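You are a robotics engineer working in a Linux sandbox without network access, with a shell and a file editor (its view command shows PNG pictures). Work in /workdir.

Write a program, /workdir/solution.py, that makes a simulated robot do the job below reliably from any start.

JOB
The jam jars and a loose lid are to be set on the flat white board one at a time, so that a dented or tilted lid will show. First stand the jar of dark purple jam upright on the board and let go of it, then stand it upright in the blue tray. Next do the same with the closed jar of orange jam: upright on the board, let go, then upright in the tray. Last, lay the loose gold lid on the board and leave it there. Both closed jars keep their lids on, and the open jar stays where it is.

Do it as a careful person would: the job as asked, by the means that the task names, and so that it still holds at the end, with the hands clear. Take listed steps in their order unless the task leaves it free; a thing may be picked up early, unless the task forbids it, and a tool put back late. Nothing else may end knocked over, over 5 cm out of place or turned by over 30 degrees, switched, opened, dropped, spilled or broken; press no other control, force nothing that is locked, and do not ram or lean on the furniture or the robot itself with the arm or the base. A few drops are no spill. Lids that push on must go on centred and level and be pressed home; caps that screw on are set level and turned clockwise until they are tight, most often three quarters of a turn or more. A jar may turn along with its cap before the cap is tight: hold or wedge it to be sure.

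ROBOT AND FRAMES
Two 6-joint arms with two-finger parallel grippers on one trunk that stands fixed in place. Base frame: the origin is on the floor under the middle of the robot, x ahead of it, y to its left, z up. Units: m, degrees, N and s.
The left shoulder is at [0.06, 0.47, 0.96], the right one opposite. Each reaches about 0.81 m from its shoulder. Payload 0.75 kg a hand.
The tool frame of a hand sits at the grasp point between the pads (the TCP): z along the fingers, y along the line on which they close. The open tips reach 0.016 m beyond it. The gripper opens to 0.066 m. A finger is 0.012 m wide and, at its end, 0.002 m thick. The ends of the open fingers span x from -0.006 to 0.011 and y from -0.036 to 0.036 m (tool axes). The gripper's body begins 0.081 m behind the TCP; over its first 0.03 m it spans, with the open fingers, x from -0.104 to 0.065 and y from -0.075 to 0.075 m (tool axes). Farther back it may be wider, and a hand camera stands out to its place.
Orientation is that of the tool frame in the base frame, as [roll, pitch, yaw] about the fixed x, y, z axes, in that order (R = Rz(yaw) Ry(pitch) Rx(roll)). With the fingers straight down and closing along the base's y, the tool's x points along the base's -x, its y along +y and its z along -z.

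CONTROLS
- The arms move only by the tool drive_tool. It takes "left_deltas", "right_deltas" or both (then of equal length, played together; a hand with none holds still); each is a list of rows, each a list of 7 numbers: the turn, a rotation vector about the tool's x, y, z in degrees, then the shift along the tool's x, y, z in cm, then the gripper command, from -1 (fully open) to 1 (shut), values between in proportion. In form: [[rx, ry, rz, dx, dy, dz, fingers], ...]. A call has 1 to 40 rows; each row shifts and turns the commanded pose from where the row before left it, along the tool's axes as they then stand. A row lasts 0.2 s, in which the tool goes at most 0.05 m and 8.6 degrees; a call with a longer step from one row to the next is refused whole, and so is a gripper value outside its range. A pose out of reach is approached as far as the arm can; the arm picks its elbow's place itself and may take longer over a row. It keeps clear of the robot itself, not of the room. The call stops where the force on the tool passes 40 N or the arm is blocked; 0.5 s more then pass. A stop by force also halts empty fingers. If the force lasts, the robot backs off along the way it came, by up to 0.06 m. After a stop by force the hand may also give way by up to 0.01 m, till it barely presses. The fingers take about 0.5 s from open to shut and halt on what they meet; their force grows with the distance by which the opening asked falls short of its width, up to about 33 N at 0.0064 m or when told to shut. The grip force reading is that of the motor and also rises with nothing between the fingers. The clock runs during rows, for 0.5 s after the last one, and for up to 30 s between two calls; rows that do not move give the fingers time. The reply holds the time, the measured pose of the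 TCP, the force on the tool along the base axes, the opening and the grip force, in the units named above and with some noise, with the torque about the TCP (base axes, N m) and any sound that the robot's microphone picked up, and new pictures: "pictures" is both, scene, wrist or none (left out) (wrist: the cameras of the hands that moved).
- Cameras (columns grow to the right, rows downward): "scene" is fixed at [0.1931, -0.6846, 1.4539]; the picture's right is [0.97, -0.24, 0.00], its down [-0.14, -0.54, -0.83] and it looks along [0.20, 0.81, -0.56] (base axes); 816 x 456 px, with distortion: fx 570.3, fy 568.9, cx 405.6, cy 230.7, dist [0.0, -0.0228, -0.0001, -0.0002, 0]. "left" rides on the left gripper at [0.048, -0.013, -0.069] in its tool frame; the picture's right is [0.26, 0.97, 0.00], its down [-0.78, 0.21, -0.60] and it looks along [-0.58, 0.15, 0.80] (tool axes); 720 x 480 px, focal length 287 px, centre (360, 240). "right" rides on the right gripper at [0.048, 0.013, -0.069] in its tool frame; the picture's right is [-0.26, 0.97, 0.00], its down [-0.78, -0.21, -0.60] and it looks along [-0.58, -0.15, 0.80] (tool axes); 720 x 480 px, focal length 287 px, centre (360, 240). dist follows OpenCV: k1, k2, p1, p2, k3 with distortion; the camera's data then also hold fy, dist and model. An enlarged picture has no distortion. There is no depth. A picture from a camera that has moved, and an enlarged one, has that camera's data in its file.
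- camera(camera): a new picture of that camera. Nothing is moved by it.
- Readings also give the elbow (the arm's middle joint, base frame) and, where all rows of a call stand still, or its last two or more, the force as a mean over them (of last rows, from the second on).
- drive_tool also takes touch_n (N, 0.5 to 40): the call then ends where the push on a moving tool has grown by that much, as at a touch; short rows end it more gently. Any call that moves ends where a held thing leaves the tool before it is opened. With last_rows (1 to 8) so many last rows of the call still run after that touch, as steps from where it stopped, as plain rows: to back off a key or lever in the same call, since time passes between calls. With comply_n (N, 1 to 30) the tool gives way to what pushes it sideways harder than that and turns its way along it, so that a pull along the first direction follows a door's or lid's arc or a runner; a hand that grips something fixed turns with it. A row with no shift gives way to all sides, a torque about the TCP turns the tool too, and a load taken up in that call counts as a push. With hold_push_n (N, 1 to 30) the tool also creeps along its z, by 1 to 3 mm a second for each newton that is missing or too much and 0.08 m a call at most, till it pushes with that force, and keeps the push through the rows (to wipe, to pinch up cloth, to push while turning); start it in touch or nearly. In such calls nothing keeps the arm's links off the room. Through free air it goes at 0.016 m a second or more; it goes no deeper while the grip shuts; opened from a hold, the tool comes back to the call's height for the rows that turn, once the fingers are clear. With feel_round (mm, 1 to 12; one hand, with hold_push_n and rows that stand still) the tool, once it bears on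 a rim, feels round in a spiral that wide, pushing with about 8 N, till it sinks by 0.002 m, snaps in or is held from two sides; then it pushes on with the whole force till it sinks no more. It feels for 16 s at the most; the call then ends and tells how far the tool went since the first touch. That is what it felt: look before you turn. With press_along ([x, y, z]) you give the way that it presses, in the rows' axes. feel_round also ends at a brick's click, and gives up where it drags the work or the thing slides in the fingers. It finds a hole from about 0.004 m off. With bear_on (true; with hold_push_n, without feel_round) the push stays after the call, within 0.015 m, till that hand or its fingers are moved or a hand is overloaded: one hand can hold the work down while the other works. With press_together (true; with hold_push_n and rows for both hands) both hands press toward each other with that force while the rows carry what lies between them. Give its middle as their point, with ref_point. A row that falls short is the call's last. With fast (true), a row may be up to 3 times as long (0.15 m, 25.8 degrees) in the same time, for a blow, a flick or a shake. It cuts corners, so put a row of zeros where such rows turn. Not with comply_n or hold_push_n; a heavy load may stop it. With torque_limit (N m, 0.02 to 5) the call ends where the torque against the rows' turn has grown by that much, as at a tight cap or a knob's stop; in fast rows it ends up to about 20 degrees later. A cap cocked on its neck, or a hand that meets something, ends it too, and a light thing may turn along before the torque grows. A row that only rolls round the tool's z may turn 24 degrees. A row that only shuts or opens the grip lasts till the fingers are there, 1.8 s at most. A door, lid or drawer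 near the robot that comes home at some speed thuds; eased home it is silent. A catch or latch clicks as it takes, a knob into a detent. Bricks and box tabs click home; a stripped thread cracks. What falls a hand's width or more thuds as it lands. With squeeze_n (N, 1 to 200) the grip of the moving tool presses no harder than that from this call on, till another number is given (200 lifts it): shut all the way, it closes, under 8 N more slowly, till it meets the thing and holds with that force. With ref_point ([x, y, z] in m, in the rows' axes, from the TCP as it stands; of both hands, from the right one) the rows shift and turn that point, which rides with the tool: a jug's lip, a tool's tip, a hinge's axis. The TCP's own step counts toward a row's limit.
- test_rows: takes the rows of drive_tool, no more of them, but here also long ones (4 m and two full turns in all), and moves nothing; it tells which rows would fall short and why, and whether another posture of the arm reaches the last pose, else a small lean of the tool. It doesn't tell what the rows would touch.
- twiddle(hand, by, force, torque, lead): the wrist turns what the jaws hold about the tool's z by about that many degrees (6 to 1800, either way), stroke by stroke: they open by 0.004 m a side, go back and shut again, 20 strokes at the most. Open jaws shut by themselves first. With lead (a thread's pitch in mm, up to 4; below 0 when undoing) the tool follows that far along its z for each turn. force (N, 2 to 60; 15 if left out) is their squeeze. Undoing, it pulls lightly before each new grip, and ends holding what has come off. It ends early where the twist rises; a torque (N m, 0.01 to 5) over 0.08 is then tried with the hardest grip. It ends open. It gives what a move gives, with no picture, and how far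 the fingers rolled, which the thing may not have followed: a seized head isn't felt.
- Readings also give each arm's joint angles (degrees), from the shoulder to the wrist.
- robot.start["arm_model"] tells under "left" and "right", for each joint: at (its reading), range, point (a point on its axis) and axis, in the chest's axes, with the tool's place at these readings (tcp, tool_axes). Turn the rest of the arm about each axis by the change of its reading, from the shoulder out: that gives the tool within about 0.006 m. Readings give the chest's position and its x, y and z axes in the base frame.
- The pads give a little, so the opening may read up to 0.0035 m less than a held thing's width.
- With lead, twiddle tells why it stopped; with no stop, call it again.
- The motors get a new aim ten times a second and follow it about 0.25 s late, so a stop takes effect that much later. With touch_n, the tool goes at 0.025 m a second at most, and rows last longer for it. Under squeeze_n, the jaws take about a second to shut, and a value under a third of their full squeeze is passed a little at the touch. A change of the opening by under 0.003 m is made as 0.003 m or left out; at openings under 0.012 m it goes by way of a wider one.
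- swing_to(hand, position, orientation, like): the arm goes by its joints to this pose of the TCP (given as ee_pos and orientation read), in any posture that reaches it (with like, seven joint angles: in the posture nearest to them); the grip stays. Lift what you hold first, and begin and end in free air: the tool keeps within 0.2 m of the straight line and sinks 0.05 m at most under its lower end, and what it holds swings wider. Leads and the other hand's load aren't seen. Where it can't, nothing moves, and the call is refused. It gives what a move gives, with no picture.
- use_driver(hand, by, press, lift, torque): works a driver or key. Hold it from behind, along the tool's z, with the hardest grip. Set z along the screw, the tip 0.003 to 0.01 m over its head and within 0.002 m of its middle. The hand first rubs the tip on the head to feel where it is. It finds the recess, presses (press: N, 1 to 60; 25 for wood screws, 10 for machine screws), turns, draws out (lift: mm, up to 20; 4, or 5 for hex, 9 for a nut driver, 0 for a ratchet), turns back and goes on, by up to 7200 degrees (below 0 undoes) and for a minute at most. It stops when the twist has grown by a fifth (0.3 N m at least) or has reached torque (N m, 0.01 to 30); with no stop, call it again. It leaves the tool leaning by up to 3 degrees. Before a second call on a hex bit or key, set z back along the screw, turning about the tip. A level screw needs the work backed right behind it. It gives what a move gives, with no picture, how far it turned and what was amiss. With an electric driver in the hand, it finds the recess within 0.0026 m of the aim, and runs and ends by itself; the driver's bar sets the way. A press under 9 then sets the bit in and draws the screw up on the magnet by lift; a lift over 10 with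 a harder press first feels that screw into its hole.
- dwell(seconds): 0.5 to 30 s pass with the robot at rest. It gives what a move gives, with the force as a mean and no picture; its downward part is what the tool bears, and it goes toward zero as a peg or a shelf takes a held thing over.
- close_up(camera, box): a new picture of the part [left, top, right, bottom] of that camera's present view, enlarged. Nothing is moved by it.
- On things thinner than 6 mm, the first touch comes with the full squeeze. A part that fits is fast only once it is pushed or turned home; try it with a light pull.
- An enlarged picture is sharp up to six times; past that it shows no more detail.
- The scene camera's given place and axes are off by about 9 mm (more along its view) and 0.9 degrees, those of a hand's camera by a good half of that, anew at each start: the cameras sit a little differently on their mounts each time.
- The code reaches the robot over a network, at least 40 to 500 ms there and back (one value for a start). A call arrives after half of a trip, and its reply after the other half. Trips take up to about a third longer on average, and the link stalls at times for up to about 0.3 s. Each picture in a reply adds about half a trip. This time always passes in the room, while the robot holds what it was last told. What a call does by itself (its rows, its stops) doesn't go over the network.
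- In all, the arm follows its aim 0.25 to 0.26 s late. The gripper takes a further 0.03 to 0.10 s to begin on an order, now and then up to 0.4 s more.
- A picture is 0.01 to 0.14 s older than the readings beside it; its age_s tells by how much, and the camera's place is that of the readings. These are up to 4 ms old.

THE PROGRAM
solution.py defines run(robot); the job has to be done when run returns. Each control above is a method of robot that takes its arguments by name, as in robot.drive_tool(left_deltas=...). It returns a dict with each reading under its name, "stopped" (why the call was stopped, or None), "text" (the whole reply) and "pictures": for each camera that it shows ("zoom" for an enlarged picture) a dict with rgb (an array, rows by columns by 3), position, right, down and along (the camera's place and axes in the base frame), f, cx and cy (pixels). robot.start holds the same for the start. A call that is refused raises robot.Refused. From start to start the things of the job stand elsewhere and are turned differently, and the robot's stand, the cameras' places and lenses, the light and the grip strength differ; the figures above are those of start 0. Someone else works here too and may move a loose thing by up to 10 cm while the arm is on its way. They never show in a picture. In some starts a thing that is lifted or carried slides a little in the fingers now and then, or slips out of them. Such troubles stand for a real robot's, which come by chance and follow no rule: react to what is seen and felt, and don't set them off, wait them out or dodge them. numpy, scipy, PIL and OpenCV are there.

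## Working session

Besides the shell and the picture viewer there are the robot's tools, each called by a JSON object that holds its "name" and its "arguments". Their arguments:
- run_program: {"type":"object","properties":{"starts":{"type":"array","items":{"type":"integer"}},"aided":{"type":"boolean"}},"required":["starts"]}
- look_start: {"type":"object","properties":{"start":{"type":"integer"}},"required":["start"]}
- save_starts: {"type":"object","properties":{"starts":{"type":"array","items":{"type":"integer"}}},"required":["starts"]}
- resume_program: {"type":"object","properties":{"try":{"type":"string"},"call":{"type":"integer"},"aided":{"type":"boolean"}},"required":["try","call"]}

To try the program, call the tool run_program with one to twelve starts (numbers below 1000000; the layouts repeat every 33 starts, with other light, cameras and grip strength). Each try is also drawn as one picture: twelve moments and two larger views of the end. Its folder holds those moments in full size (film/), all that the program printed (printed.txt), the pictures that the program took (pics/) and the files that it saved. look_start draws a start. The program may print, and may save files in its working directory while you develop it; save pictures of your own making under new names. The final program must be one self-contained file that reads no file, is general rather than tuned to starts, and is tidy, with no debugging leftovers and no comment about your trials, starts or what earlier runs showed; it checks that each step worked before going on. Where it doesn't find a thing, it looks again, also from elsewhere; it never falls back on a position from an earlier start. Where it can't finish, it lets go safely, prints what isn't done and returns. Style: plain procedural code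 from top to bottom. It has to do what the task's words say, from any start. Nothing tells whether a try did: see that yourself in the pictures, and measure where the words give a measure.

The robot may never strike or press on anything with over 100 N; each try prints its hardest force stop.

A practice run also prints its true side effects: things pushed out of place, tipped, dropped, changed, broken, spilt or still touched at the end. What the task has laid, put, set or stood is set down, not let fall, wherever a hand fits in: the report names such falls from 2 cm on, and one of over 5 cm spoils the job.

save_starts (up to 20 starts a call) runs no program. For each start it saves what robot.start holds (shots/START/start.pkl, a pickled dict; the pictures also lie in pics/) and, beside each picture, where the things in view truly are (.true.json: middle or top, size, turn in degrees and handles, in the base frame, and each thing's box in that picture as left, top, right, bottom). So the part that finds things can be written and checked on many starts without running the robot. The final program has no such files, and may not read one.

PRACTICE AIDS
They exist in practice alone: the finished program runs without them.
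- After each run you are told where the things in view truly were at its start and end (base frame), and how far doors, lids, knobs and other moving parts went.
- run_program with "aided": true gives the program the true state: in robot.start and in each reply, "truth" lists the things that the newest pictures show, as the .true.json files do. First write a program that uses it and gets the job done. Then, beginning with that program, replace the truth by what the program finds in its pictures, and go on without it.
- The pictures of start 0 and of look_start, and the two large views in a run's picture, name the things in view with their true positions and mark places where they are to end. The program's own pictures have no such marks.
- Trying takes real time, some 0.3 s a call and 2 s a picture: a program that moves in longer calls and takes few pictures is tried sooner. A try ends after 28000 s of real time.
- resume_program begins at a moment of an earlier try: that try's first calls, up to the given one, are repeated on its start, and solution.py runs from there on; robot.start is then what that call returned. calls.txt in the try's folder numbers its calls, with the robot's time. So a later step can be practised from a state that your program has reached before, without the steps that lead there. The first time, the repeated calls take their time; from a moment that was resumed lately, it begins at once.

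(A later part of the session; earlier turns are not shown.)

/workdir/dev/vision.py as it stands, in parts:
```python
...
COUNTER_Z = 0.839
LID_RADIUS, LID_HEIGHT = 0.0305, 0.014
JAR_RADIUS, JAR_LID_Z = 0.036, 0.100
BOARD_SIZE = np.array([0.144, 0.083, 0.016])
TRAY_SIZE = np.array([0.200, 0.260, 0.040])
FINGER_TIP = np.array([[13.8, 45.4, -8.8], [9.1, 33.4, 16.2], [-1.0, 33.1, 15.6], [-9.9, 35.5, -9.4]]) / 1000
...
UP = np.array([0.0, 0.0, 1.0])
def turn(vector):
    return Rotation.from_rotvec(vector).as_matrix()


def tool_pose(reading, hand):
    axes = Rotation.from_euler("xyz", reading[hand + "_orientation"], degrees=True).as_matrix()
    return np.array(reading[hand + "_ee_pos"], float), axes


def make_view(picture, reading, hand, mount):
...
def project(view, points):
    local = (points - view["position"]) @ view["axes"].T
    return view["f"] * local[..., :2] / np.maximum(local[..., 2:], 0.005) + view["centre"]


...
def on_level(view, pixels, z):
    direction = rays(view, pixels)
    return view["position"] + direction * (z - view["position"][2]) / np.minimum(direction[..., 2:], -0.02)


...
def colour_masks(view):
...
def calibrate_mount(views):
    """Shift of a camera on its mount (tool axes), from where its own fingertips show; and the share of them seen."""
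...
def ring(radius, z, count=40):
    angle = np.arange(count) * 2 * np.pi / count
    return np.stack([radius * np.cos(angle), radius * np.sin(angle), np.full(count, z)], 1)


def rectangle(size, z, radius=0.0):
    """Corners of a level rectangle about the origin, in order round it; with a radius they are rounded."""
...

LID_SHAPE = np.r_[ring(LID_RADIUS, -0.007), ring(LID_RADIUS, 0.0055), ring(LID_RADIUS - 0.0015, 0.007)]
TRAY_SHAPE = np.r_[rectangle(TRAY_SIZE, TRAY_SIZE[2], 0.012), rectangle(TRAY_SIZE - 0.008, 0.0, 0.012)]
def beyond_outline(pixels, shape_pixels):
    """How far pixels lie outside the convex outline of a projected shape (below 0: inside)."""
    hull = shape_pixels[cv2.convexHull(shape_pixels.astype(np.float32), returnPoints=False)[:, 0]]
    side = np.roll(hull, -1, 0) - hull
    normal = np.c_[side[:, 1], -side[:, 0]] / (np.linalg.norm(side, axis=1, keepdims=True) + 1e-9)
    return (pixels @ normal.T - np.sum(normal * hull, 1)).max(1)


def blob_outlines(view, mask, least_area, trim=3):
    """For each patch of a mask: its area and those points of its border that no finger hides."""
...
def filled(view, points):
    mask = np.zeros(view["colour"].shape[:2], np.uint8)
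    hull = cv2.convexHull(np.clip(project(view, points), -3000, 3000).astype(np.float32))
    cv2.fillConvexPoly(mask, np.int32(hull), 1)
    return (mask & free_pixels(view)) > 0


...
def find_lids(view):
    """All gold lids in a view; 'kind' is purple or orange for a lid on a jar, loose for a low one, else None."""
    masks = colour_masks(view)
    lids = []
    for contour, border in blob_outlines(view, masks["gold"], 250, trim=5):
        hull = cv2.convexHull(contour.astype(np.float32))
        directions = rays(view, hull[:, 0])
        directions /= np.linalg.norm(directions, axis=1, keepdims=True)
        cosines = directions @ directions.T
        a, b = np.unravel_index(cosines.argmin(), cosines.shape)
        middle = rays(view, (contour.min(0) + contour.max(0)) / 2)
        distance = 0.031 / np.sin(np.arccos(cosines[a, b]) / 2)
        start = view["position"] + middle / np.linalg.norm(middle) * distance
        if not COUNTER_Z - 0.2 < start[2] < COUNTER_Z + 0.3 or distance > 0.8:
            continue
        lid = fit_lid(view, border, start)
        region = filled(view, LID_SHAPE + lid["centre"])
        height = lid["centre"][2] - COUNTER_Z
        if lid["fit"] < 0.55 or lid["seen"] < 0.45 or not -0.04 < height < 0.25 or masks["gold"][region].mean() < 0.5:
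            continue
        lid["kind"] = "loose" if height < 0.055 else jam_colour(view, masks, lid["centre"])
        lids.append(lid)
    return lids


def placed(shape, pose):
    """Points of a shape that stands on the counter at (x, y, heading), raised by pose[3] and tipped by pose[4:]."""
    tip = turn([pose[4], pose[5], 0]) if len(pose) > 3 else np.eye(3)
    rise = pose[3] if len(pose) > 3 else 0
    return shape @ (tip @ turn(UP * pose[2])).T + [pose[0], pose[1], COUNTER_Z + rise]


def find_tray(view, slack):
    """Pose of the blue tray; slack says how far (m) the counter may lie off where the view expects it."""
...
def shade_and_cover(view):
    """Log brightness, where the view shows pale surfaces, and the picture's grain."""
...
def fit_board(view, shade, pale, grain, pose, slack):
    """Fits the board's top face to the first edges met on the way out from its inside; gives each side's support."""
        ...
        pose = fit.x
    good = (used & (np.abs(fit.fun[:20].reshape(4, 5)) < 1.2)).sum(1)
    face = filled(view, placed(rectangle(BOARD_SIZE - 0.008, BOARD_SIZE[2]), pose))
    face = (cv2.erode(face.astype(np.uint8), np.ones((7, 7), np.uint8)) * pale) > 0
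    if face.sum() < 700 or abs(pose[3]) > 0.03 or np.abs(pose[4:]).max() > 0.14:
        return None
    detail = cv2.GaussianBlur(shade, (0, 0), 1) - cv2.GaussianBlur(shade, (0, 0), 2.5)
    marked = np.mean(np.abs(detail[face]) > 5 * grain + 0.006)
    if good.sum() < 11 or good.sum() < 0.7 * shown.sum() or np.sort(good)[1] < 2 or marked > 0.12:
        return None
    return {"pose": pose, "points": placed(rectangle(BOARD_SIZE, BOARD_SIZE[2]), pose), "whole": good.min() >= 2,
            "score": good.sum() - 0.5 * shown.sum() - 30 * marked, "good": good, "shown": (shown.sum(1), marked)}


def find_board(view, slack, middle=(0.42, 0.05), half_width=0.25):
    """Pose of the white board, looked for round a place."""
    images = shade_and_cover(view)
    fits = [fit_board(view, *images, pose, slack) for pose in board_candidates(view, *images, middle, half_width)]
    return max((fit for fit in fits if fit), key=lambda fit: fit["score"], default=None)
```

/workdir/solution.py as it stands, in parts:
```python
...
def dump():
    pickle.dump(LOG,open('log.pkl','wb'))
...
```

```bash
cd /workdir
python3 - <<'E'
s=open('dev/vision.py').read()
s=s.replace("LID_SHAPE = np.r_[ring(LID_RADIUS, -0.007), ring(LID_RADIUS, 0.0055), ring(LID_RADIUS - 0.0015, 0.007)]",
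"LID_SHAPE = np.r_[ring(0.0294, -0.007), ring(0.0294, 0.0063), ring(0.0287, 0.007)]")
s=s.replace('''lid["fit"] < 0.55 or lid["seen"] < 0.45 or''','''lid["fit"] < (0.55 if distance < 0.16 else 0.72) or lid["seen"] < 0.55 or''')
s=s.replace("marked > 0.12","marked > 0.04")
s+='''

def find_open_jar(view, closed_jars):
    """Middle of the mouth of a jar of orange jam that is none of the closed ones."""
    mask = colour_masks(view)["orange"] * (view["colour"][..., 0] > 2.2 * view["colour"][..., 2])
    for centre in closed_jars:
        mask[filled(view, np.r_[ring(0.046, -JAR_LID_Z), ring(0.046, 0.007)] + centre)] = 0
    mask = cv2.morphologyEx(cv2.morphologyEx(mask, cv2.MORPH_OPEN, np.ones((3, 3))), cv2.MORPH_CLOSE, np.ones((11, 11)))
    jam = np.r_[ring(0.033, 0.003), ring(0.033, 0.072), ring(0.026, 0.086)]
    best = None
    for contour, _ in blob_outlines(view, mask, 300):
        corners = cv2.convexHull(contour.astype(np.float32))[:, 0]

        def misfit(place):
            outside = beyond_outline(corners, project(view, placed(jam, [*place, 0])))
            return np.where(outside > 0, outside, 0.3 * outside)

        place = least_squares(misfit, on_level(view, contour.mean(0), COUNTER_Z + 0.045)[:2], x_scale=1e-3, max_nfev=20).x
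        region = filled(view, placed(jam, [*place, 0]))
        whole = cv2.contourArea(cv2.convexHull(project(view, placed(jam, [*place, 0])).astype(np.float32)))
        share = mask[region].sum() / whole
        if in_work_area(place) and share > 0.4 and cv2.contourArea(corners) < 1.25 * whole and (not best or share > best[0]):
            best = (share, np.r_[place, COUNTER_Z + JAR_LID_Z])
    return best and best[1]


def in_work_area(place):
    return 0.2 < place[0] < 0.85 and abs(place[1]) < 0.5
'''
open('dev/vision.py','w').write(s)
E
cat > dev/act.py <<'E'


HANDS = ("left", "right")
OTHER = {"left": "right", "right": "left"}
SIDE = {"left": 1, "right": -1}
SHOULDER = {"left": np.array([0.06, 0.47, 0.96]), "right": np.array([0.06, -0.47, 0.96])}
HAND_LENGTH, EASY_STRETCH, MOST_STRETCH = 0.2, 0.555, 0.592
TRAVEL_Z = 1.04
TRAY_FLOOR = 0.004
HEIGHT = {"purple": JAR_LID_Z, "orange": JAR_LID_Z, "loose": 0.0075}
JARS = ("purple", "orange", "open")


class Trouble(Exception):
    """A step did not work out."""


def hand_pose(state, hand):
    tcp, tool = tool_pose(state["reading"], hand)
    return tcp + state["shift"][hand], tool @ state["twist"][hand]


def hand_axes(heading, tilt):
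    """Fingers leaning from straight down by tilt toward a heading (radians), and closing across it."""
    return turn(UP * heading) @ turn([0, -tilt, 0]) @ np.diag([-1.0, 1.0, -1.0])


def bearing(hand, point):
    return np.arctan2(point[1] - SHOULDER[hand][1], point[0] - SHOULDER[hand][0])


def level(heading):
    return np.array([np.cos(heading), np.sin(heading), 0.0])


def stretch(hand, tcp, axes):
    return np.linalg.norm(tcp - HAND_LENGTH * axes[:, 2] - SHOULDER[hand])


def drive(state, hand, rows, **options):
    rows = [[float(value) for value in row] + [state["grip"][hand]] for row in rows]
    reply = state["robot"].drive_tool(**{hand + "_deltas": rows}, **options)
    state["reading"] = {**state["reading"], **reply}
    return reply["stopped"]


def step_toward(state, hand, tcp, axes, pace):
    """One call that commands the whole way from the measured pose to the wanted one, starting and ending softly."""
    now, tool = tool_pose(state["reading"], hand)
    way = tcp - state["shift"][hand] - now
    swing = Rotation.from_matrix(tool.T @ axes @ state["twist"][hand].T).as_rotvec()
    count = min(38, int(max(np.linalg.norm(way) / pace, np.linalg.norm(swing) / np.radians(7))) + 1)
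    shares = np.r_[0.5, np.ones(count - 1), 0.5] / count if count > 1 else np.ones(1)
    rows = []
    for share in shares:
        rows.append([*np.degrees(swing * share), *(100 * share * tool.T @ way)])
        tool = tool @ turn(swing * share)
    return drive(state, hand, rows)


def move(state, hand, tcp, axes, within=0.004, pace=0.04, calls=4):
    """Goes to a pose and corrects for the lag of the soft joints."""
    for _ in range(calls):
        stopped = step_toward(state, hand, tcp, axes, pace)
        if stopped:
            raise Trouble(f"the {hand} hand was stopped: {stopped}")
        now, tool = hand_pose(state, hand)
        if np.linalg.norm(now - tcp) < within and Rotation.from_matrix(tool.T @ axes).magnitude() < 0.025:
            return
    if np.linalg.norm(now - tcp) > 0.025:
        raise Trouble(f"the {hand} hand did not get where it should")


def travel(state, hand, tcp, axes, within=0.01):
    """Takes an empty hand to a pose by way of the free air above the jars."""
    now, tool = hand_pose(state, hand)
    if np.linalg.norm(now - tcp) < within and Rotation.from_matrix(tool.T @ axes).magnitude() < 0.04:
        return
    if now[2] < TRAVEL_Z - 0.02:
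        move(state, hand, in_reach(hand, np.r_[now[:2], TRAVEL_Z], tool), tool, within=0.02)
    if tcp[2] < TRAVEL_Z - 0.02:
        move(state, hand, in_reach(hand, np.r_[tcp[:2], TRAVEL_Z], axes), axes, within=0.02)
    move(state, hand, tcp, axes, within)


def in_reach(hand, tcp, axes):
    """The pose's place, drawn in toward the shoulder where the arm would be too straight."""
    for _ in range(60):
        if stretch(hand, tcp, axes) <= MOST_STRETCH - 0.01:
            break
        tcp = tcp - 0.005 * level(bearing(hand, tcp))
    return tcp


def set_grip(state, hand, grip, squeeze=200):
    state["grip"][hand] = grip
    drive(state, hand, np.zeros((2, 6)), squeeze_n=squeeze)


def view_of(state, hand, picture, reading):
    """A hand camera's picture, with its pose corrected by what is known of that hand's errors."""
    view = make_view(picture, reading, hand, state["mount"][hand])
    twist = view["tool"] @ state["twist"][hand] @ view["tool"].T
    tcp = view["tcp"] + state["shift"][hand]
    return dict(view, tcp=tcp, tool=twist @ view["tool"], axes=view["axes"] @ twist.T,
                position=tcp + twist @ (view["position"] - view["tcp"]))


def photograph(state, hand):
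    drive(state, hand, np.zeros((1, 6)))
    return state["robot"].camera(camera=hand)["pictures"][hand], state["reading"]


def look(state, hand):
    return view_of(state, hand, *photograph(state, hand))


def lookout(hand, point, variant=0):
    """A pose on the hand's own side, clear of the other hand's work, from which a point shows above the fingers."""
    aside, height, closer = ((0, 1.16, 0), (0.10, 1.13, 0.02), (-0.10, 1.18, 0), (0, 1.08, 0.05), (0.16, 1.2, -0.04))[variant]
    heading = bearing(hand, point)
    distance = np.clip(np.linalg.norm(point[:2] - SHOULDER[hand][:2]) - 0.27, 0.27, 0.38) + closer
    tcp = np.r_[SHOULDER[hand][:2], height] + distance * level(heading) + aside * level(heading + SIDE[hand] * np.pi / 2)
    way = np.r_[point[:2], COUNTER_Z + 0.03] - tcp
    tilt = np.arctan2(np.linalg.norm(way[:2]) + 0.07, 0.02 - way[2]) - np.radians(11)
    return tcp, hand_axes(np.arctan2(way[1], way[0]), max(tilt, 0.0))


def overview(hand, variant=0):
    x, y, heading, tilt = ((0.27, 0.18, 0, 0), (0.27, 0.30, -10, 10), (0.30, 0.10, 15, 10), (0.24, 0.24, -35, 0))[variant]
    return np.array([x, y * SIDE[hand], 1.19]), hand_axes(np.radians(heading * SIDE[hand]), np.radians(tilt))


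def sightings(state, view, slack):
    """The things that a view shows well: for each, its lid's middle or its four corners."""
    seen = {}
    for lid in find_lids(view):
        sight = lid["centre"] - view["position"]
        if lid["kind"] and lid["seen"] > 0.7 and sight[2] < -0.35 * np.linalg.norm(sight):
            seen[lid["kind"]] = lid["centre"][None]
    for name, found in (("board", find_board(view, slack)), ("tray", find_tray(view, slack))):
        if found and found["whole"]:
            seen[name] = found["points"]
    return seen


def model_points(name, pose):
    size = {"board": BOARD_SIZE, "tray": TRAY_SIZE}.get(name)
    return placed(np.array([UP * HEIGHT[name]]) if size is None else rectangle(size, size[2]), pose)


def pose_from(points):
    side = points[0] - points[1 % len(points)]
    return np.r_[points.mean(0)[:2], np.arctan2(side[1], side[0])]


def adjust(records):
    """Finds the hands' errors (a twist and a shift each) and the things' poses with which all sightings agree."""
    names = sorted({name for _, _, seen in records for name in seen})
    poses = []
    for name in names:
        guesses = np.array([pose_from(seen[name]) for _, _, seen in records if name in seen])
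        poses.append(guesses[np.linalg.norm(guesses[:, :2] - np.median(guesses[:, :2], 0), axis=1).argmin()])

    def misfit(x):
        parts = [x[:12] / np.tile([0.06, 0.06, 0.06, 0.005, 0.005, 0.02], 2)]
        for hand, view, seen in records:
            error = x[6 * HANDS.index(hand):][:6]
            twist = view["tool"] @ turn(error[:3]) @ view["tool"].T
            for name, points in seen.items():
                pose = x[12 + 3 * names.index(name):][:3]
                expected = (model_points(name, pose) - view["tcp"] - error[3:]) @ twist + view["tcp"] - view["position"]
                if np.cos(pose_from(points)[2] - pose[2]) < 0:
                    expected = np.roll(expected, 2, axis=0)
                sight = points - view["position"]
                ranges, wanted = np.linalg.norm(sight, axis=1), np.linalg.norm(expected, axis=1)
                parts += [(sight / ranges[:, None] - expected / wanted[:, None]).ravel() / 0.008, (ranges / wanted - 1) / 0.05]
        return np.concatenate(parts)

    x = np.r_[np.zeros(12), np.ravel(poses)]
    for softness in (6, 1.5):
        x = least_squares(misfit, x, x_scale=0.01, loss="cauchy", f_scale=softness, max_nfev=20).x
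    return x[:12].reshape(2, 6), dict(zip(names, x[12:].reshape(-1, 3)))


def survey(state):
    """Looks over the counter with both hands; calibrates their cameras and finds where everything stands."""
    robot, shots, records = state["robot"], [], []

    def shoot(hand, pose):
        travel(state, hand, *pose)
        shots.append((hand, *photograph(state, hand)))

    def study():
        for hand, picture, reading in shots[len(records):]:
            view = view_of(state, hand, picture, reading)
            records.append((hand, view, sightings(state, view, 0.01)))

    def count(name, hand=None):
        return sum(name in seen for by, _, seen in records if hand in (None, by))

    def guess(name):
        return np.median([seen[name].mean(0) for _, _, seen in records if name in seen], axis=0)

    for hand in HANDS:
        pictures = [(robot.start["pictures"][hand], robot.start)]
        for variant in range(4):
            shoot(hand, overview(hand, variant))
            pictures.append(shots[-1][1:])
            mount, share = calibrate_mount([make_view(*picture, hand, np.zeros(3)) for picture in pictures])
            if share > 0.85 and variant > 0:
                break
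        else:
            raise Trouble(f"the {hand} camera does not show its fingertips")
        state["mount"][hand] = mount
    study()
    for variant in (2, 3):
        for hand in HANDS:
            if not all(count(name) for name in ("board", *HEIGHT)):
                shoot(hand, overview(hand, variant))
                study()
                travel(state, hand, *overview(hand, 1))
    for name in ("tray", "board"):
        for hand in HANDS:
            for variant in range(5):
                place = guess(name) if count(name) else np.array([0.6 if name == "tray" else 0.4, 0.05, COUNTER_Z])
                shoot(hand, lookout(hand, place, variant))
                study()
                if name in records[-1][2]:
                    break
        if not count(name):
            raise Trouble(f"the {name} was not found")
    errors, poses = adjust(records)
    for hand, error in zip(HANDS, errors):
        state["twist"][hand], state["shift"][hand] = turn(error[:3]), error[3:]
    for name, pose in poses.items():
        state["things"][name] = model_points(name, pose)[0] if name in HEIGHT else pose
    closed = [state["things"][name] for name in ("purple", "orange") if name in poses]
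    places = [find_open_jar(view_of(state, *shot), closed) for shot in shots]
    places = [place for place in places if place is not None]
    if places:
        state["things"]["open"] = np.median(places, axis=0)


def support_height(state, place):
    """How high above the counter the surface at a place is."""
    if inside(state["things"]["board"], BOARD_SIZE, place) > 0:
        return BOARD_SIZE[2]
    return TRAY_FLOOR if inside(state["things"]["tray"], TRAY_SIZE, place) > 0 else 0.0


def inside(pose, size, points):
    """How far points lie inside a rectangle, seen from above (below 0: outside)."""
    local = np.abs((np.asarray(points)[..., :2] - pose[:2]) @ turn(UP * pose[2])[:2, :2]) - size[:2] / 2
    return -np.linalg.norm(np.maximum(local, 0), axis=-1) - np.minimum(local.max(-1), 0)


def note_lids(state, view, but=None):
    """Brings the places of the lids up to date from a view; gives the names of those seen."""
    names = []
    for lid in find_lids(view):
        name, sight = lid["kind"], lid["centre"] - view["position"]
        if name in (None, but) or lid["seen"] < 0.7 or sight[2] > -0.3 * np.linalg.norm(sight):
            continue
        z = COUNTER_Z + support_height(state, lid["centre"]) + HEIGHT[name]
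        if abs(lid["centre"][2] - z) > 0.012 + 0.05 * np.linalg.norm(sight):
            continue
        centre = view["position"] + sight * (z - view["position"][2]) / sight[2]
        if in_work_area(centre):
            names.append(name)
            if name not in state["things"] or np.linalg.norm(centre - state["things"][name]) > 0.01:
                state["things"][name] = centre
    return names


def search(state, name):
    """Looks for a lid where it was last seen, then from other places."""
    last = state["things"].get(name)
    hands = sorted(HANDS, key=lambda hand: 0 if last is None else np.linalg.norm(last - SHOULDER[hand]))
    looks = [] if last is None else [(hand, lookout(hand, last, variant)) for variant in (0, 3, 1) for hand in hands]
    for hand, pose in looks + [(hand, overview(hand, variant)) for variant in range(4) for hand in hands]:
        travel(state, OTHER[hand], *overview(OTHER[hand], 1))
        travel(state, hand, *pose)
        if name in note_lids(state, look(state, hand)):
            return
    raise Trouble(f"the {name} lid was not found")


def goal_in_view(state, view, goal):
    """Checks the board or the tray against a view and notes a new pose if it was moved; False if it does not show."""
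    pose = state["things"][goal]
    if goal == "board":
        found = fit_board(view, *shade_and_cover(view), np.r_[pose, 0, 0, 0], 0.004) or find_board(view, 0.004)
    else:
        blue = colour_masks(view)["blue"] > 0
        wide, narrow = (filled(view, placed(TRAY_SHAPE * [scale, scale, 1], pose)) for scale in (1.1, 0.9))
        bare = view["colour"].min(2) > 0.6
        if blue[narrow].mean() > 0.4 and blue[~wide].sum() < 0.03 * blue.sum() and bare[narrow].mean() < 0.1:
            return True
        found = find_tray(view, 0.004)
    if not found or not found["whole"]:
        return False
    size = BOARD_SIZE if goal == "board" else TRAY_SIZE
    sight = found["points"] - view["position"]
    seen = pose_from(view["position"] + sight * (COUNTER_Z + size[2] - view["position"][2]) / sight[:, 2:])
    if np.linalg.norm(seen[:2] - pose[:2]) > 0.008 or abs(np.sin(seen[2] - pose[2])) > 0.1:
        state["things"][goal] = seen
    return True


def watch_goal(state, hand, goal, but=None):
    """Has the idle hand look at the board or the tray, from other places too if need be."""
    for variant in range(5):
        travel(state, hand, *lookout(hand, state["things"][goal], variant), within=0.02)
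        view = look(state, hand)
        if goal_in_view(state, view, goal):
            note_lids(state, view, but)
            return True
    return False


def gripper_points():
    points = []
    for back in np.arange(0, 0.097, 0.012):
        for x in (max(-0.001 - 0.36 * back, -0.03), min(0.009 + 0.19 * back, 0.025)):
            points += [[x, side * y, 0.016 - back] for side in (-1, 1) for y in (0.033, min(0.036 + 0.5 * back, 0.075))]
    points += [[x, y, z] for x in np.linspace(-0.104, 0.065, 8) for y in np.linspace(-0.075, 0.075, 7) for z in (-0.081, -0.111)]
    points += [[x, y, -0.06] for x in (0.04, 0.06) for y in (-0.025, 0, 0.025)]
    points += [[x, y, z] for x in (-0.05, 0.05) for y in (-0.05, 0, 0.05) for z in (-0.15, -0.19, -0.23)]
    return np.array(points)


GRIPPER = gripper_points()


def clearance(state, name, tcp, axes):
    """The least gap between the gripper and the things round it, apart from the one that it handles."""
    points = tcp + GRIPPER @ axes.T
    height = points[:, 2] - COUNTER_Z
    gaps = [height[GRIPPER[:, 2] < -0.05].min() - BOARD_SIZE[2],
            np.maximum(-inside(state["things"]["tray"], TRAY_SIZE, points), height - TRAY_SIZE[2]).min()]
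    for jar in JARS:
        if jar != name and jar in state["things"]:
            offset = points - state["things"][jar]
            gaps.append(np.maximum(np.linalg.norm(offset[:, :2], axis=1) - JAR_RADIUS, offset[:, 2] - 0.007).min())
    return min(gaps)


def grip_point(name, tilt):
    """Where in the tool's frame a lid's middle is to be: the tips end just under a jar's lid, or just over the counter."""
    depth = 0.005 if name == "loose" else 0.013
    ahead = 0.003 if name == "loose" else 0.0
    return FINGER_TIP[1] * [1, 0, 1] + hand_axes(0, tilt).T @ [ahead, 0, depth]


def approach_stages(name):
    """Distance back and up from the grasp for each stop on the way in."""
    return ((0.04, 0.07), (0.02, 0.022), (0.008, 0.007), (0, 0)) if name == "loose" else ((0.07, 0.06), (0.03, 0.016), (0.013, 0.005), (0, 0))


def stance(state, hand, name, centre, tilt, rise):
    """The cheapest heading for holding a lid at a place, and its cost; the hand also has to get in and out there."""
    best = (np.inf, None)
    for swerve in np.radians([0, 12, -12, 25, -25, 40, -40]):
        heading = bearing(hand, centre) + swerve
        axes = hand_axes(heading, tilt)
        tcp = centre - axes @ grip_point(name, tilt)
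        reach = max(stretch(hand, tcp, axes), stretch(hand, tcp + UP * rise, axes))
        cost = 3 * abs(swerve) + (max(reach - EASY_STRETCH, 0) / 0.02) ** 2
        if reach > MOST_STRETCH or cost > best[0]:
            continue
        gap = min(clearance(state, name, tcp - back * level(heading) + up * UP, axes) for back, up in approach_stages(name))
        cost += (max(0.025 - gap, 0) / 0.01) ** 2
        if gap > 0.004 and cost < best[0]:
            best = (cost, heading)
    return best


def tray_spots(state, name):
    """Places for a jar in the tray. The first jar gets the farther of two that lie well apart and are easy to reach."""
    room = TRAY_SIZE[:2] / 2 - JAR_RADIUS - 0.024
    grid = np.array([[x, y, 0] for x in np.linspace(-1, 1, 5) for y in np.linspace(-1, 1, 7)]) * [*room, 0]
    spots = placed(grid, state["things"]["tray"])[:, :2]
    distance = np.min([np.linalg.norm(spots - SHOULDER[hand][:2], axis=1) for hand in HANDS], axis=0)
    cost = (np.maximum(distance - 0.62, 0) / 0.04) ** 2 + 0.5 * np.max(np.abs(grid[:, :2]) / room, axis=1) ** 2
    there = [state["things"][jar][:2] for jar in JARS if jar != name and jar in state["things"]
             and inside(state["things"]["tray"], TRAY_SIZE, state["things"][jar]) > 0]
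    apart = np.linalg.norm(spots[:, None] - (np.array(there) if there else spots), axis=2)
    crowding = np.where(apart < 0.092, np.inf, (np.maximum(0.125 - apart, 0) / 0.015) ** 2)
    if there:
        cost = cost + crowding.sum(1)
    else:
        way = np.linalg.norm(spots - state["things"]["board"][:2], axis=1)
        cost = cost + np.min(cost + crowding + 20 * np.maximum(way - way[:, None], 0), axis=1)
    return [(cost[k], spots[k]) for k in np.argsort(cost)[:6] if np.isfinite(cost[k])]


def goal_centres(state, name, goal):
    """Where the lid's middle may be once the thing stands on its goal, each with a cost."""
    if goal == "board":
        return [(0.0, np.r_[state["things"]["board"][:2], COUNTER_Z + BOARD_SIZE[2] + HEIGHT[name]])]
    return [(cost, np.r_[spot, COUNTER_Z + TRAY_FLOOR + HEIGHT[name]]) for cost, spot in tray_spots(state, name)]


def plan_transfer(state, name, goal):
    """Chooses the hand and the tilt with which a thing can be both taken and set down."""
    best, centres = (np.inf, None), goal_centres(state, name, goal)
    for hand in HANDS:
        for tilt in np.radians(np.arange(20, 61, 5)):
            cost, heading = stance(state, hand, name, state["things"][name], tilt, 0.04)
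            cost += ((np.degrees(tilt) - 28) / 12) ** 2
            if cost < best[0]:
                cost += min((extra + stance(state, hand, name, centre, tilt, 0.05)[0] for extra, centre in centres), default=np.inf)
                if cost < best[0]:
                    best = (cost, {"hand": hand, "tilt": tilt, "heading": heading})
    if best[1] is None:
        raise Trouble(f"no hand can take the {name} lid to the {goal}")
    return best[1]


def nearest_lid(view, place, within):
    lids = [lid for lid in find_lids(view) if np.linalg.norm(lid["centre"] - place) < within]
    return min(lids, key=lambda lid: np.linalg.norm(lid["centre"] - place), default=None)


def back_away(state, hand, back=0.05, up=0.05):
    """Draws the open fingers off a lid the way they came."""
    tcp, axes = hand_pose(state, hand)
    behind = np.cross(UP, axes[:, 1])
    move(state, hand, tcp + 0.02 * behind + 0.02 * UP, axes, within=0.012, pace=0.01)
    move(state, hand, tcp + back * behind + up * UP, axes, within=0.012, pace=0.02)


def grasp(state, name, plan):
    """Closes in on a lid by the hand's own camera and shuts the fingers on it."""
    hand, axes = plan["hand"], hand_axes(plan["heading"], plan["tilt"])
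    ahead, planned = level(plan["heading"]), state["things"][name]
    centre, stages = planned, approach_stages(name)
    for number, (back, up) in enumerate(stages):
        offset = up * UP - back * ahead - axes @ grip_point(name, plan["tilt"])
        across, along = ((0.012, 0.015), (0.0012, 0.004), (0.001, 0.003), (0.0015, 0.002))[number]
        for _ in range(6):
            if number == 0:
                travel(state, hand, centre + offset, axes)
            else:
                move(state, hand, centre + offset, axes, within=0.002, pace=0.012, calls=2)
            view = look(state, hand)
            lid = nearest_lid(view, centre, 0.03 if number == 0 else 0.015)
            if lid is None or lid["kind"] not in (name, None) or np.linalg.norm(lid["centre"] - planned) > 0.035:
                raise Trouble(f"the {name} lid is not where it was")
            centre = lid["centre"]
            error = turn(-UP * plan["heading"]) @ (centre + offset - view["tcp"])
            if abs(error[1]) < across and abs(error[2]) < along and abs(error[0]) < 1.5 * along:
                break
        else:
            if abs(error[1]) > across + 0.001 or np.linalg.norm(error) > 2.5 * along:
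                raise Trouble(f"the {hand} hand did not line up with the {name} lid")
    state["things"][name] = centre
    set_grip(state, hand, 1, 15 if name == "loose" else 200)
    if not holding(state, hand):
        raise Trouble(f"the fingers missed the {name} lid")


def holding(state, hand):
    return state["grip"][hand] > 0 and 0.052 < state["reading"][hand + "_finger_gap"] < 0.064


def lid_in_hand(state, hand, name, tilt):
    """Where the held lid's middle is in the tool's frame."""
    view = look(state, hand)
    lid = nearest_lid(view, view["tcp"] + view["tool"] @ grip_point(name, tilt), 0.025)
    if not holding(state, hand):
        raise Trouble(f"the {name} lid slipped out of the fingers")
    return grip_point(name, tilt) if lid is None else (view["tool"].T @ (lid["centre"] - view["tcp"])) * [1, 0, 1]


def route(state, name, plan, start, end, end_heading):
    """Stops (place, heading) and the height for carrying a thing low, clear of the other things."""
    things, hand, tilt = state["things"], plan["hand"], plan["tilt"]
    across = np.cross(UP, end - start) / (np.linalg.norm((end - start)[:2]) + 1e-6)
    swerves = plan["heading"] - bearing(hand, start), end_heading - bearing(hand, end)
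    best = (np.inf, None, None)
    for bulge in (0, 0.03, -0.03, 0.06, -0.06, 0.1, -0.1, 0.14, -0.14):
        shares = np.linspace(0, 1, 25)
        places = start + shares[:, None] * (end - start) + (bulge * np.sin(np.pi * shares))[:, None] * across
        headings = [bearing(hand, place) + swerve for place, swerve in zip(places, np.interp(shares, (0, 1), swerves))]
        if places[:, 0].min() < min(start[0], end[0]) - 0.01:
            continue
        over = [size[2] for goal, size in (("board", BOARD_SIZE), ("tray", TRAY_SIZE))
                if inside(things[goal], size, places).max() > -JAR_RADIUS - 0.015]
        beside = min((np.linalg.norm(places[:, :2] - things[jar][:2], axis=1).min()
                      for jar in JARS if jar != name and jar in things), default=1) - 2 * JAR_RADIUS
        for height in (max(over, default=0) + 0.014, 0.07, 0.135):
            places[:, 2] = COUNTER_Z + height + HEIGHT[name]
            poses = [(place - hand_axes(heading, tilt) @ grip_point(name, tilt), hand_axes(heading, tilt))
                     for place, heading in zip(places[::2], headings[::2])]
            gap = min(1 if height > 0.13 else beside, *(clearance(state, name, *pose) for pose in poses))
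            cost = 40 * height + 10 * abs(bulge) + (max(0.03 - gap, 0) / 0.012) ** 2
            if gap > 0.006 and cost < best[0] and max(stretch(hand, *pose) for pose in poses) < MOST_STRETCH + 0.004:
                best = (cost, places.copy(), headings)
    if best[1] is None:
        raise Trouble(f"there is no free way for the {name} lid")
    count = int(np.linalg.norm(np.diff(best[1], axis=0), axis=1).sum() / 0.04) + 1
    return [(best[1][k], best[2][k]) for k in np.linspace(0, 24, count + 1).round().astype(int)]


def carry(state, name, goal, plan):
    """Lifts the held thing and takes it over its goal, which the other hand checks on the way; gives the end pose."""
    hand, tilt = plan["hand"], plan["tilt"]
    held = grip_point(name, tilt)
    for _ in range(4):
        pose = state["things"][goal]
        options = [(extra, centre, *stance(state, hand, name, centre, tilt, 0.05)) for extra, centre in goal_centres(state, name, goal)]
        _, end, cost, end_heading = min(options, key=lambda option: option[0] + option[2], default=(0, 0, np.inf, 0))
        if not np.isfinite(cost):
            raise Trouble(f"the {goal} cannot be reached with this grip")
        stops = route(state, name, plan, state["things"][name], end, end_heading)
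        checked = False
        for number, (place, heading) in enumerate(stops):
            axes = hand_axes(heading, tilt)
            move(state, hand, place - axes @ held, axes, within=0.005, pace=0.015)
            state["things"][name], plan["heading"] = place, heading
            seen = lid_in_hand(state, hand, name, tilt)
            if np.linalg.norm(seen - held) > 0.003:
                move(state, hand, place - axes @ seen, axes, within=0.004, pace=0.015)
            held = seen
            if not checked and np.linalg.norm((place - end)[:2]) < 0.13:
                checked = watch_goal(state, OTHER[hand], goal, name)
                if state["things"][goal] is not pose:
                    break
        else:
            return end - axes @ held, axes
    raise Trouble(f"the {goal} keeps moving")


def lower(state, hand, tcp, axes):
    """Lowers the held thing in small steps until it is borne; tcp is where the hand should then be."""
    move(state, hand, np.r_[tcp[:2], hand_pose(state, hand)[0][2]], axes, within=0.0015, pace=0.012, calls=3)
    stalls = 0
    for _ in range(40):
        before = hand_pose(state, hand)[0]
        gap = before[2] - tcp[2]
        sideways = np.clip(0.6 * (tcp - before)[:2], -0.002, 0.002) * (gap > 0.004)
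        step = np.r_[sideways, -np.clip(gap - 0.004, 0.004, 0.01)]
        stopped = drive(state, hand, [[0, 0, 0, *(50 * tool_pose(state["reading"], hand)[1].T @ step)]] * 2)
        sunk = before[2] - hand_pose(state, hand)[0][2]
        stalls = stalls + 1 if sunk < 0.0015 else 0
        if stopped or not holding(state, hand) or stalls >= (3 if gap < 0.006 else 7):
            return


def let_go(state, hand):
    set_grip(state, hand, -1)
    back_away(state, hand)


def stands_on(state, hand, name, goal):
    """Checks by the hand that let go of it that a thing stands upright and well inside its goal."""
    view = look(state, hand)
    lid = nearest_lid(view, state["things"][name], 0.04)
    if lid is None:
        return False
    state["things"][name] = lid["centre"]
    floor, size, margin = (BOARD_SIZE[2], BOARD_SIZE, 0.03) if goal == "board" else (TRAY_FLOOR, TRAY_SIZE, JAR_RADIUS)
    return (abs(lid["centre"][2] - COUNTER_Z - floor - HEIGHT[name]) < 0.009 and lid["axis"][2] > np.cos(0.14)
            and inside(state["things"][goal], size, lid["centre"]) > margin)


def recover(state, name):
    """After a mishap: sets down what is still held, opens the fingers and gets the hands clear."""
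    for hand in HANDS:
        if holding(state, hand):
            tcp, axes = hand_pose(state, hand)
            lower(state, hand, np.r_[tcp[:2], COUNTER_Z + support_height(state, tcp) + HEIGHT[name]], axes)
        if state["grip"][hand] > 0:
            set_grip(state, hand, -1)
        if hand_pose(state, hand)[0][2] < TRAVEL_Z - 0.05:
            back_away(state, hand)


def transfer(state, name, goal):
    """Stands a thing on its goal and lets go of it; tries again when a step fails."""
    for attempt in range(7):
        try:
            if attempt or name not in state["things"]:
                search(state, name)
            plan = plan_transfer(state, name, goal)
            hand = plan["hand"]
            watch_goal(state, OTHER[hand], goal)
            plan = plan_transfer(state, name, goal)
            if plan["hand"] != hand:
                hand = plan["hand"]
                watch_goal(state, OTHER[hand], goal)
            grasp(state, name, plan)
            tcp, axes = carry(state, name, goal, plan)
            lower(state, hand, tcp, axes)
            state["things"][name] = hand_pose(state, hand)[0] + axes @ grip_point(name, plan["tilt"])
            let_go(state, hand)
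            if stands_on(state, hand, name, goal):
                return
            raise Trouble(f"the {name} lid is not where it belongs")
        except (Trouble, state["robot"].Refused) as trouble:
            print(f"Trying again: {trouble}")
            recover(state, name)
    raise Trouble(f"the {name} lid could not be brought to the {goal}")


def run(robot):
    state = {"robot": robot, "reading": robot.start, "things": {}, "grip": dict.fromkeys(HANDS, -1),
             "mount": dict.fromkeys(HANDS, np.zeros(3)), "shift": dict.fromkeys(HANDS, np.zeros(3)),
             "twist": dict.fromkeys(HANDS, np.eye(3))}
    steps = [("purple", "board"), ("purple", "tray"), ("orange", "board"), ("orange", "tray"), ("loose", "board")]
    try:
        survey(state)
        while steps:
            transfer(state, *steps[0])
            steps.pop(0)
        print("Done.")
    except (Trouble, robot.Refused) as trouble:
        print(f"Stopped: {trouble}. Not done: {steps}")
    for hand in HANDS:
        travel(state, hand, *overview(hand, 1))
E
cat > dev/harness.py <<'E'


# ---- development harness ----
import pickle as _pk, time as _tm, traceback as _tb
_T=[];_L=[];_G={'t':0,'truth':None}
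def _f(x):
    if isinstance(x,np.ndarray): return str(np.round(x,4).tolist()) if x.size<13 and x.ndim==1 else f'<{x.shape}>'
    if isinstance(x,(float,np.floating)): return f'{x:.4f}'
    if isinstance(x,dict): return '<view>' if 'colour' in x else '' if 'robot' in x else '{'+', '.join(f'{k}:{_f(v)}' for k,v in x.items() if k!='points')+'}'
    if isinstance(x,(list,tuple)): return '('+', '.join(_f(v) for v in x[:12])+')'
    return str(x)
def _say(s): _T.append(f"{_G['t']:.1f} {s}")
def _truth():
    T=_G['truth']
    return ' ; '.join(f"{t['name'][:3]} {t['centre']} t{t.get('tilt')}" for t in T if t['name'][:3] in('blu','apr','lid','mel','har')) if T else ''
def _wrap(n,pre=False):
    g=globals();fn=g[n]
    def w(*a,**k):
        if pre: _say(f'>> {n} {_f(a)}')
        try: r=fn(*a,**k)
        except Exception as e: _say(f'!! {n} {e!r}'); raise
        _say(f"   {n} {_f(a) if not pre and n not in('adjust',) else ''} -> {_f(r)}")
        if n in('survey','grasp','carry','lower','stands_on','recover','search'):
            _say('   things '+_f(a[0]['things'])); _say('   TRUTH '+_truth())
        if n=='survey': _say('   calib '+_f({h:np.r_[np.degrees(Rotation.from_matrix(a[0]['twist'][h]).as_rotvec()),a[0]['shift'][h]*1000].round(1) for h in HANDS}))
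        if a and isinstance(a[0],dict) and 'robot' in a[0]: _G['state']=a[0]
        return r
    g[n]=w
for _n in('transfer','survey','grasp','carry','lower','recover','search','watch_goal'): _wrap(_n,True)
for _n in('plan_transfer','nearest_lid','lid_in_hand','stands_on','goal_in_view','calibrate_mount','note_lids','sightings'): _wrap(_n)
class _R:
    def __init__(s,r): s.r=r; s.start=r.start; s.Refused=r.Refused; s.n=0
    def __getattr__(s,n):
        def c(**k):
            r=getattr(s.r,n)(**k); s.n+=1
            _G['t']=r.get('time_s',_G['t']); _G['truth']=r.get('truth',_G['truth'])
            if n=='drive_tool':
                h='left' if 'left_deltas' in k else 'right'; rows=np.array(k[h+'_deltas']); _G['read']={a:b for a,b in r.items() if a not in('pictures','text')}
                d=tool_pose(r,h)[1]@rows[:,3:6].sum(0)*10
                snd=[l for l in r['text'].split('\n') if 'sound' in l or 'hear' in l]
                _say(f"      #{s.n} {h[0]} cmd {np.round(d,1).tolist()} g{rows[-1,6]:.0f} at {r[h+'_ee_pos']} F {r[h+'_force']} gap {r[h+'_finger_gap']} {r[h+'_grasp_force']} {r['stopped'] or ''} {snd or ''}")
                _L.append(('move',h,s.n,_G['read']))
            if n=='camera':
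                _say(f"      #{s.n} camera {k['camera']}"); st=_G.get('state')
                _L.append(('pic',k['camera'],s.n,{a:b for a,b in r['pictures'][k['camera']].items() if a!='rgb'},_G.get('read'),r.get('truth')))
            return r
        return c
_run=run
def run(robot):
    t0=_tm.process_time()
    try: _run(_R(robot))
    except Exception: _say(_tb.format_exc()); print(_tb.format_exc()[-600:])
    st=_G.get('state') or {}
    _say(f'cpu {_tm.process_time()-t0:.0f}')
    open('trace.txt','w').write('\n'.join(_T)+'\n')
    _pk.dump(dict(log=_L,state={k:v for k,v in st.items() if k not in('robot','reading')},truth=robot.start.get('truth')),open('log.pkl','wb'))
E
cat > build.sh <<'E'
#!/bin/bash
cd /workdir; cat dev/vision.py dev/act.py > solution.py; [ "$1" = dev ] && cat dev/harness.py >> solution.py; python3 -m py_compile solution.py
E
chmod +x build.sh; ./build.sh dev
```

```text
(no output)
```

{"name": "run_program", "arguments": {"starts": [1], "aided": true}}

```text
start 1: the program ran to its end; ended at 419 s after 405 calls; force stops 0; side effects: none; picture: runs/004_start1/film.png
truly, at the start (base frame, m): blueberry jam jar middle [0.386, 0.269, 0.891], turned -12.0 degrees; melamine offcut middle [0.353, 0.079, 0.847], turned -76.0 degrees; hardware kit tray middle [0.597, 0.073, 0.859], turned 101.0 degrees; apricot jam jar middle [0.363, -0.105, 0.891], turned 162.0 degrees; lid middle [0.39, -0.22, 0.847], turned 90.0 degrees; lid middle [0.363, -0.105, 0.939], turned 162.0 degrees; lid middle [0.386, 0.269, 0.939], turned -12.0 degrees; apricot jam jar middle [0.54, -0.235, 0.891], turned -93.0 degrees
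truly, at the end (base frame, m): blueberry jam jar middle [0.602, 0.137, 0.895], turned -15.0 degrees; melamine offcut middle [0.352, 0.08, 0.847], turned -76.0 degrees; hardware kit tray middle [0.597, 0.073, 0.859], turned 101.0 degrees; apricot jam jar middle [0.363, -0.105, 0.891], turned 162.0 degrees; lid middle [0.39, -0.22, 0.847], turned 90.0 degrees; lid middle [0.363, -0.105, 0.939], turned 162.0 degrees; fan heater heat dial middle [0.53, 0.585, 1.073], turned to 0.0 degrees (shut 0.0, open 120.0); apricot jam jar middle [0.54, -0.235, 0.891], turned -93.0 degrees; lid middle [0.602, 0.137, 0.943], turned -15.0 degrees
truly, parts that move: fan heater heat dial turns from 0 (shut) to 120 (open) degrees: 0 at the start, 0 to 0 on the way, 0 at the end
Trying again: the purple lid is not where it was
Trying again: the orange lid is not where it was
Trying again: the orange lid is not where it was
Trying again: the orange lid is not where it was
Trying again: the orange lid is not where it was
Trying again: the orange lid is not where it was
Trying again: the orange lid is not where it was
Trying again: the orange lid is not where it was
Stopped: the orange lid could not be brought to the board. Not done: [('orange', 'board'), ('orange', 'tray'), ('loose', 'board')]
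```

```bash
cd /workdir && wc -l dev/*.py && cat build.sh
```

```text
  622 dev/act.py
   27 dev/e1.py
   44 dev/e2.py
   47 dev/evalv.py
   35 dev/explib.py
   70 dev/fing.py
   56 dev/harness.py
    9 dev/mont.py
   53 dev/ov.py
   23 dev/t.py
   43 dev/truepose.py
  403 dev/vision.py
 1432 total
#!/bin/bash
cd /workdir; cat dev/vision.py dev/act.py > solution.py; [ "$1" = dev ] && cat dev/harness.py >> solution.py; python3 -m py_compile solution.py
```

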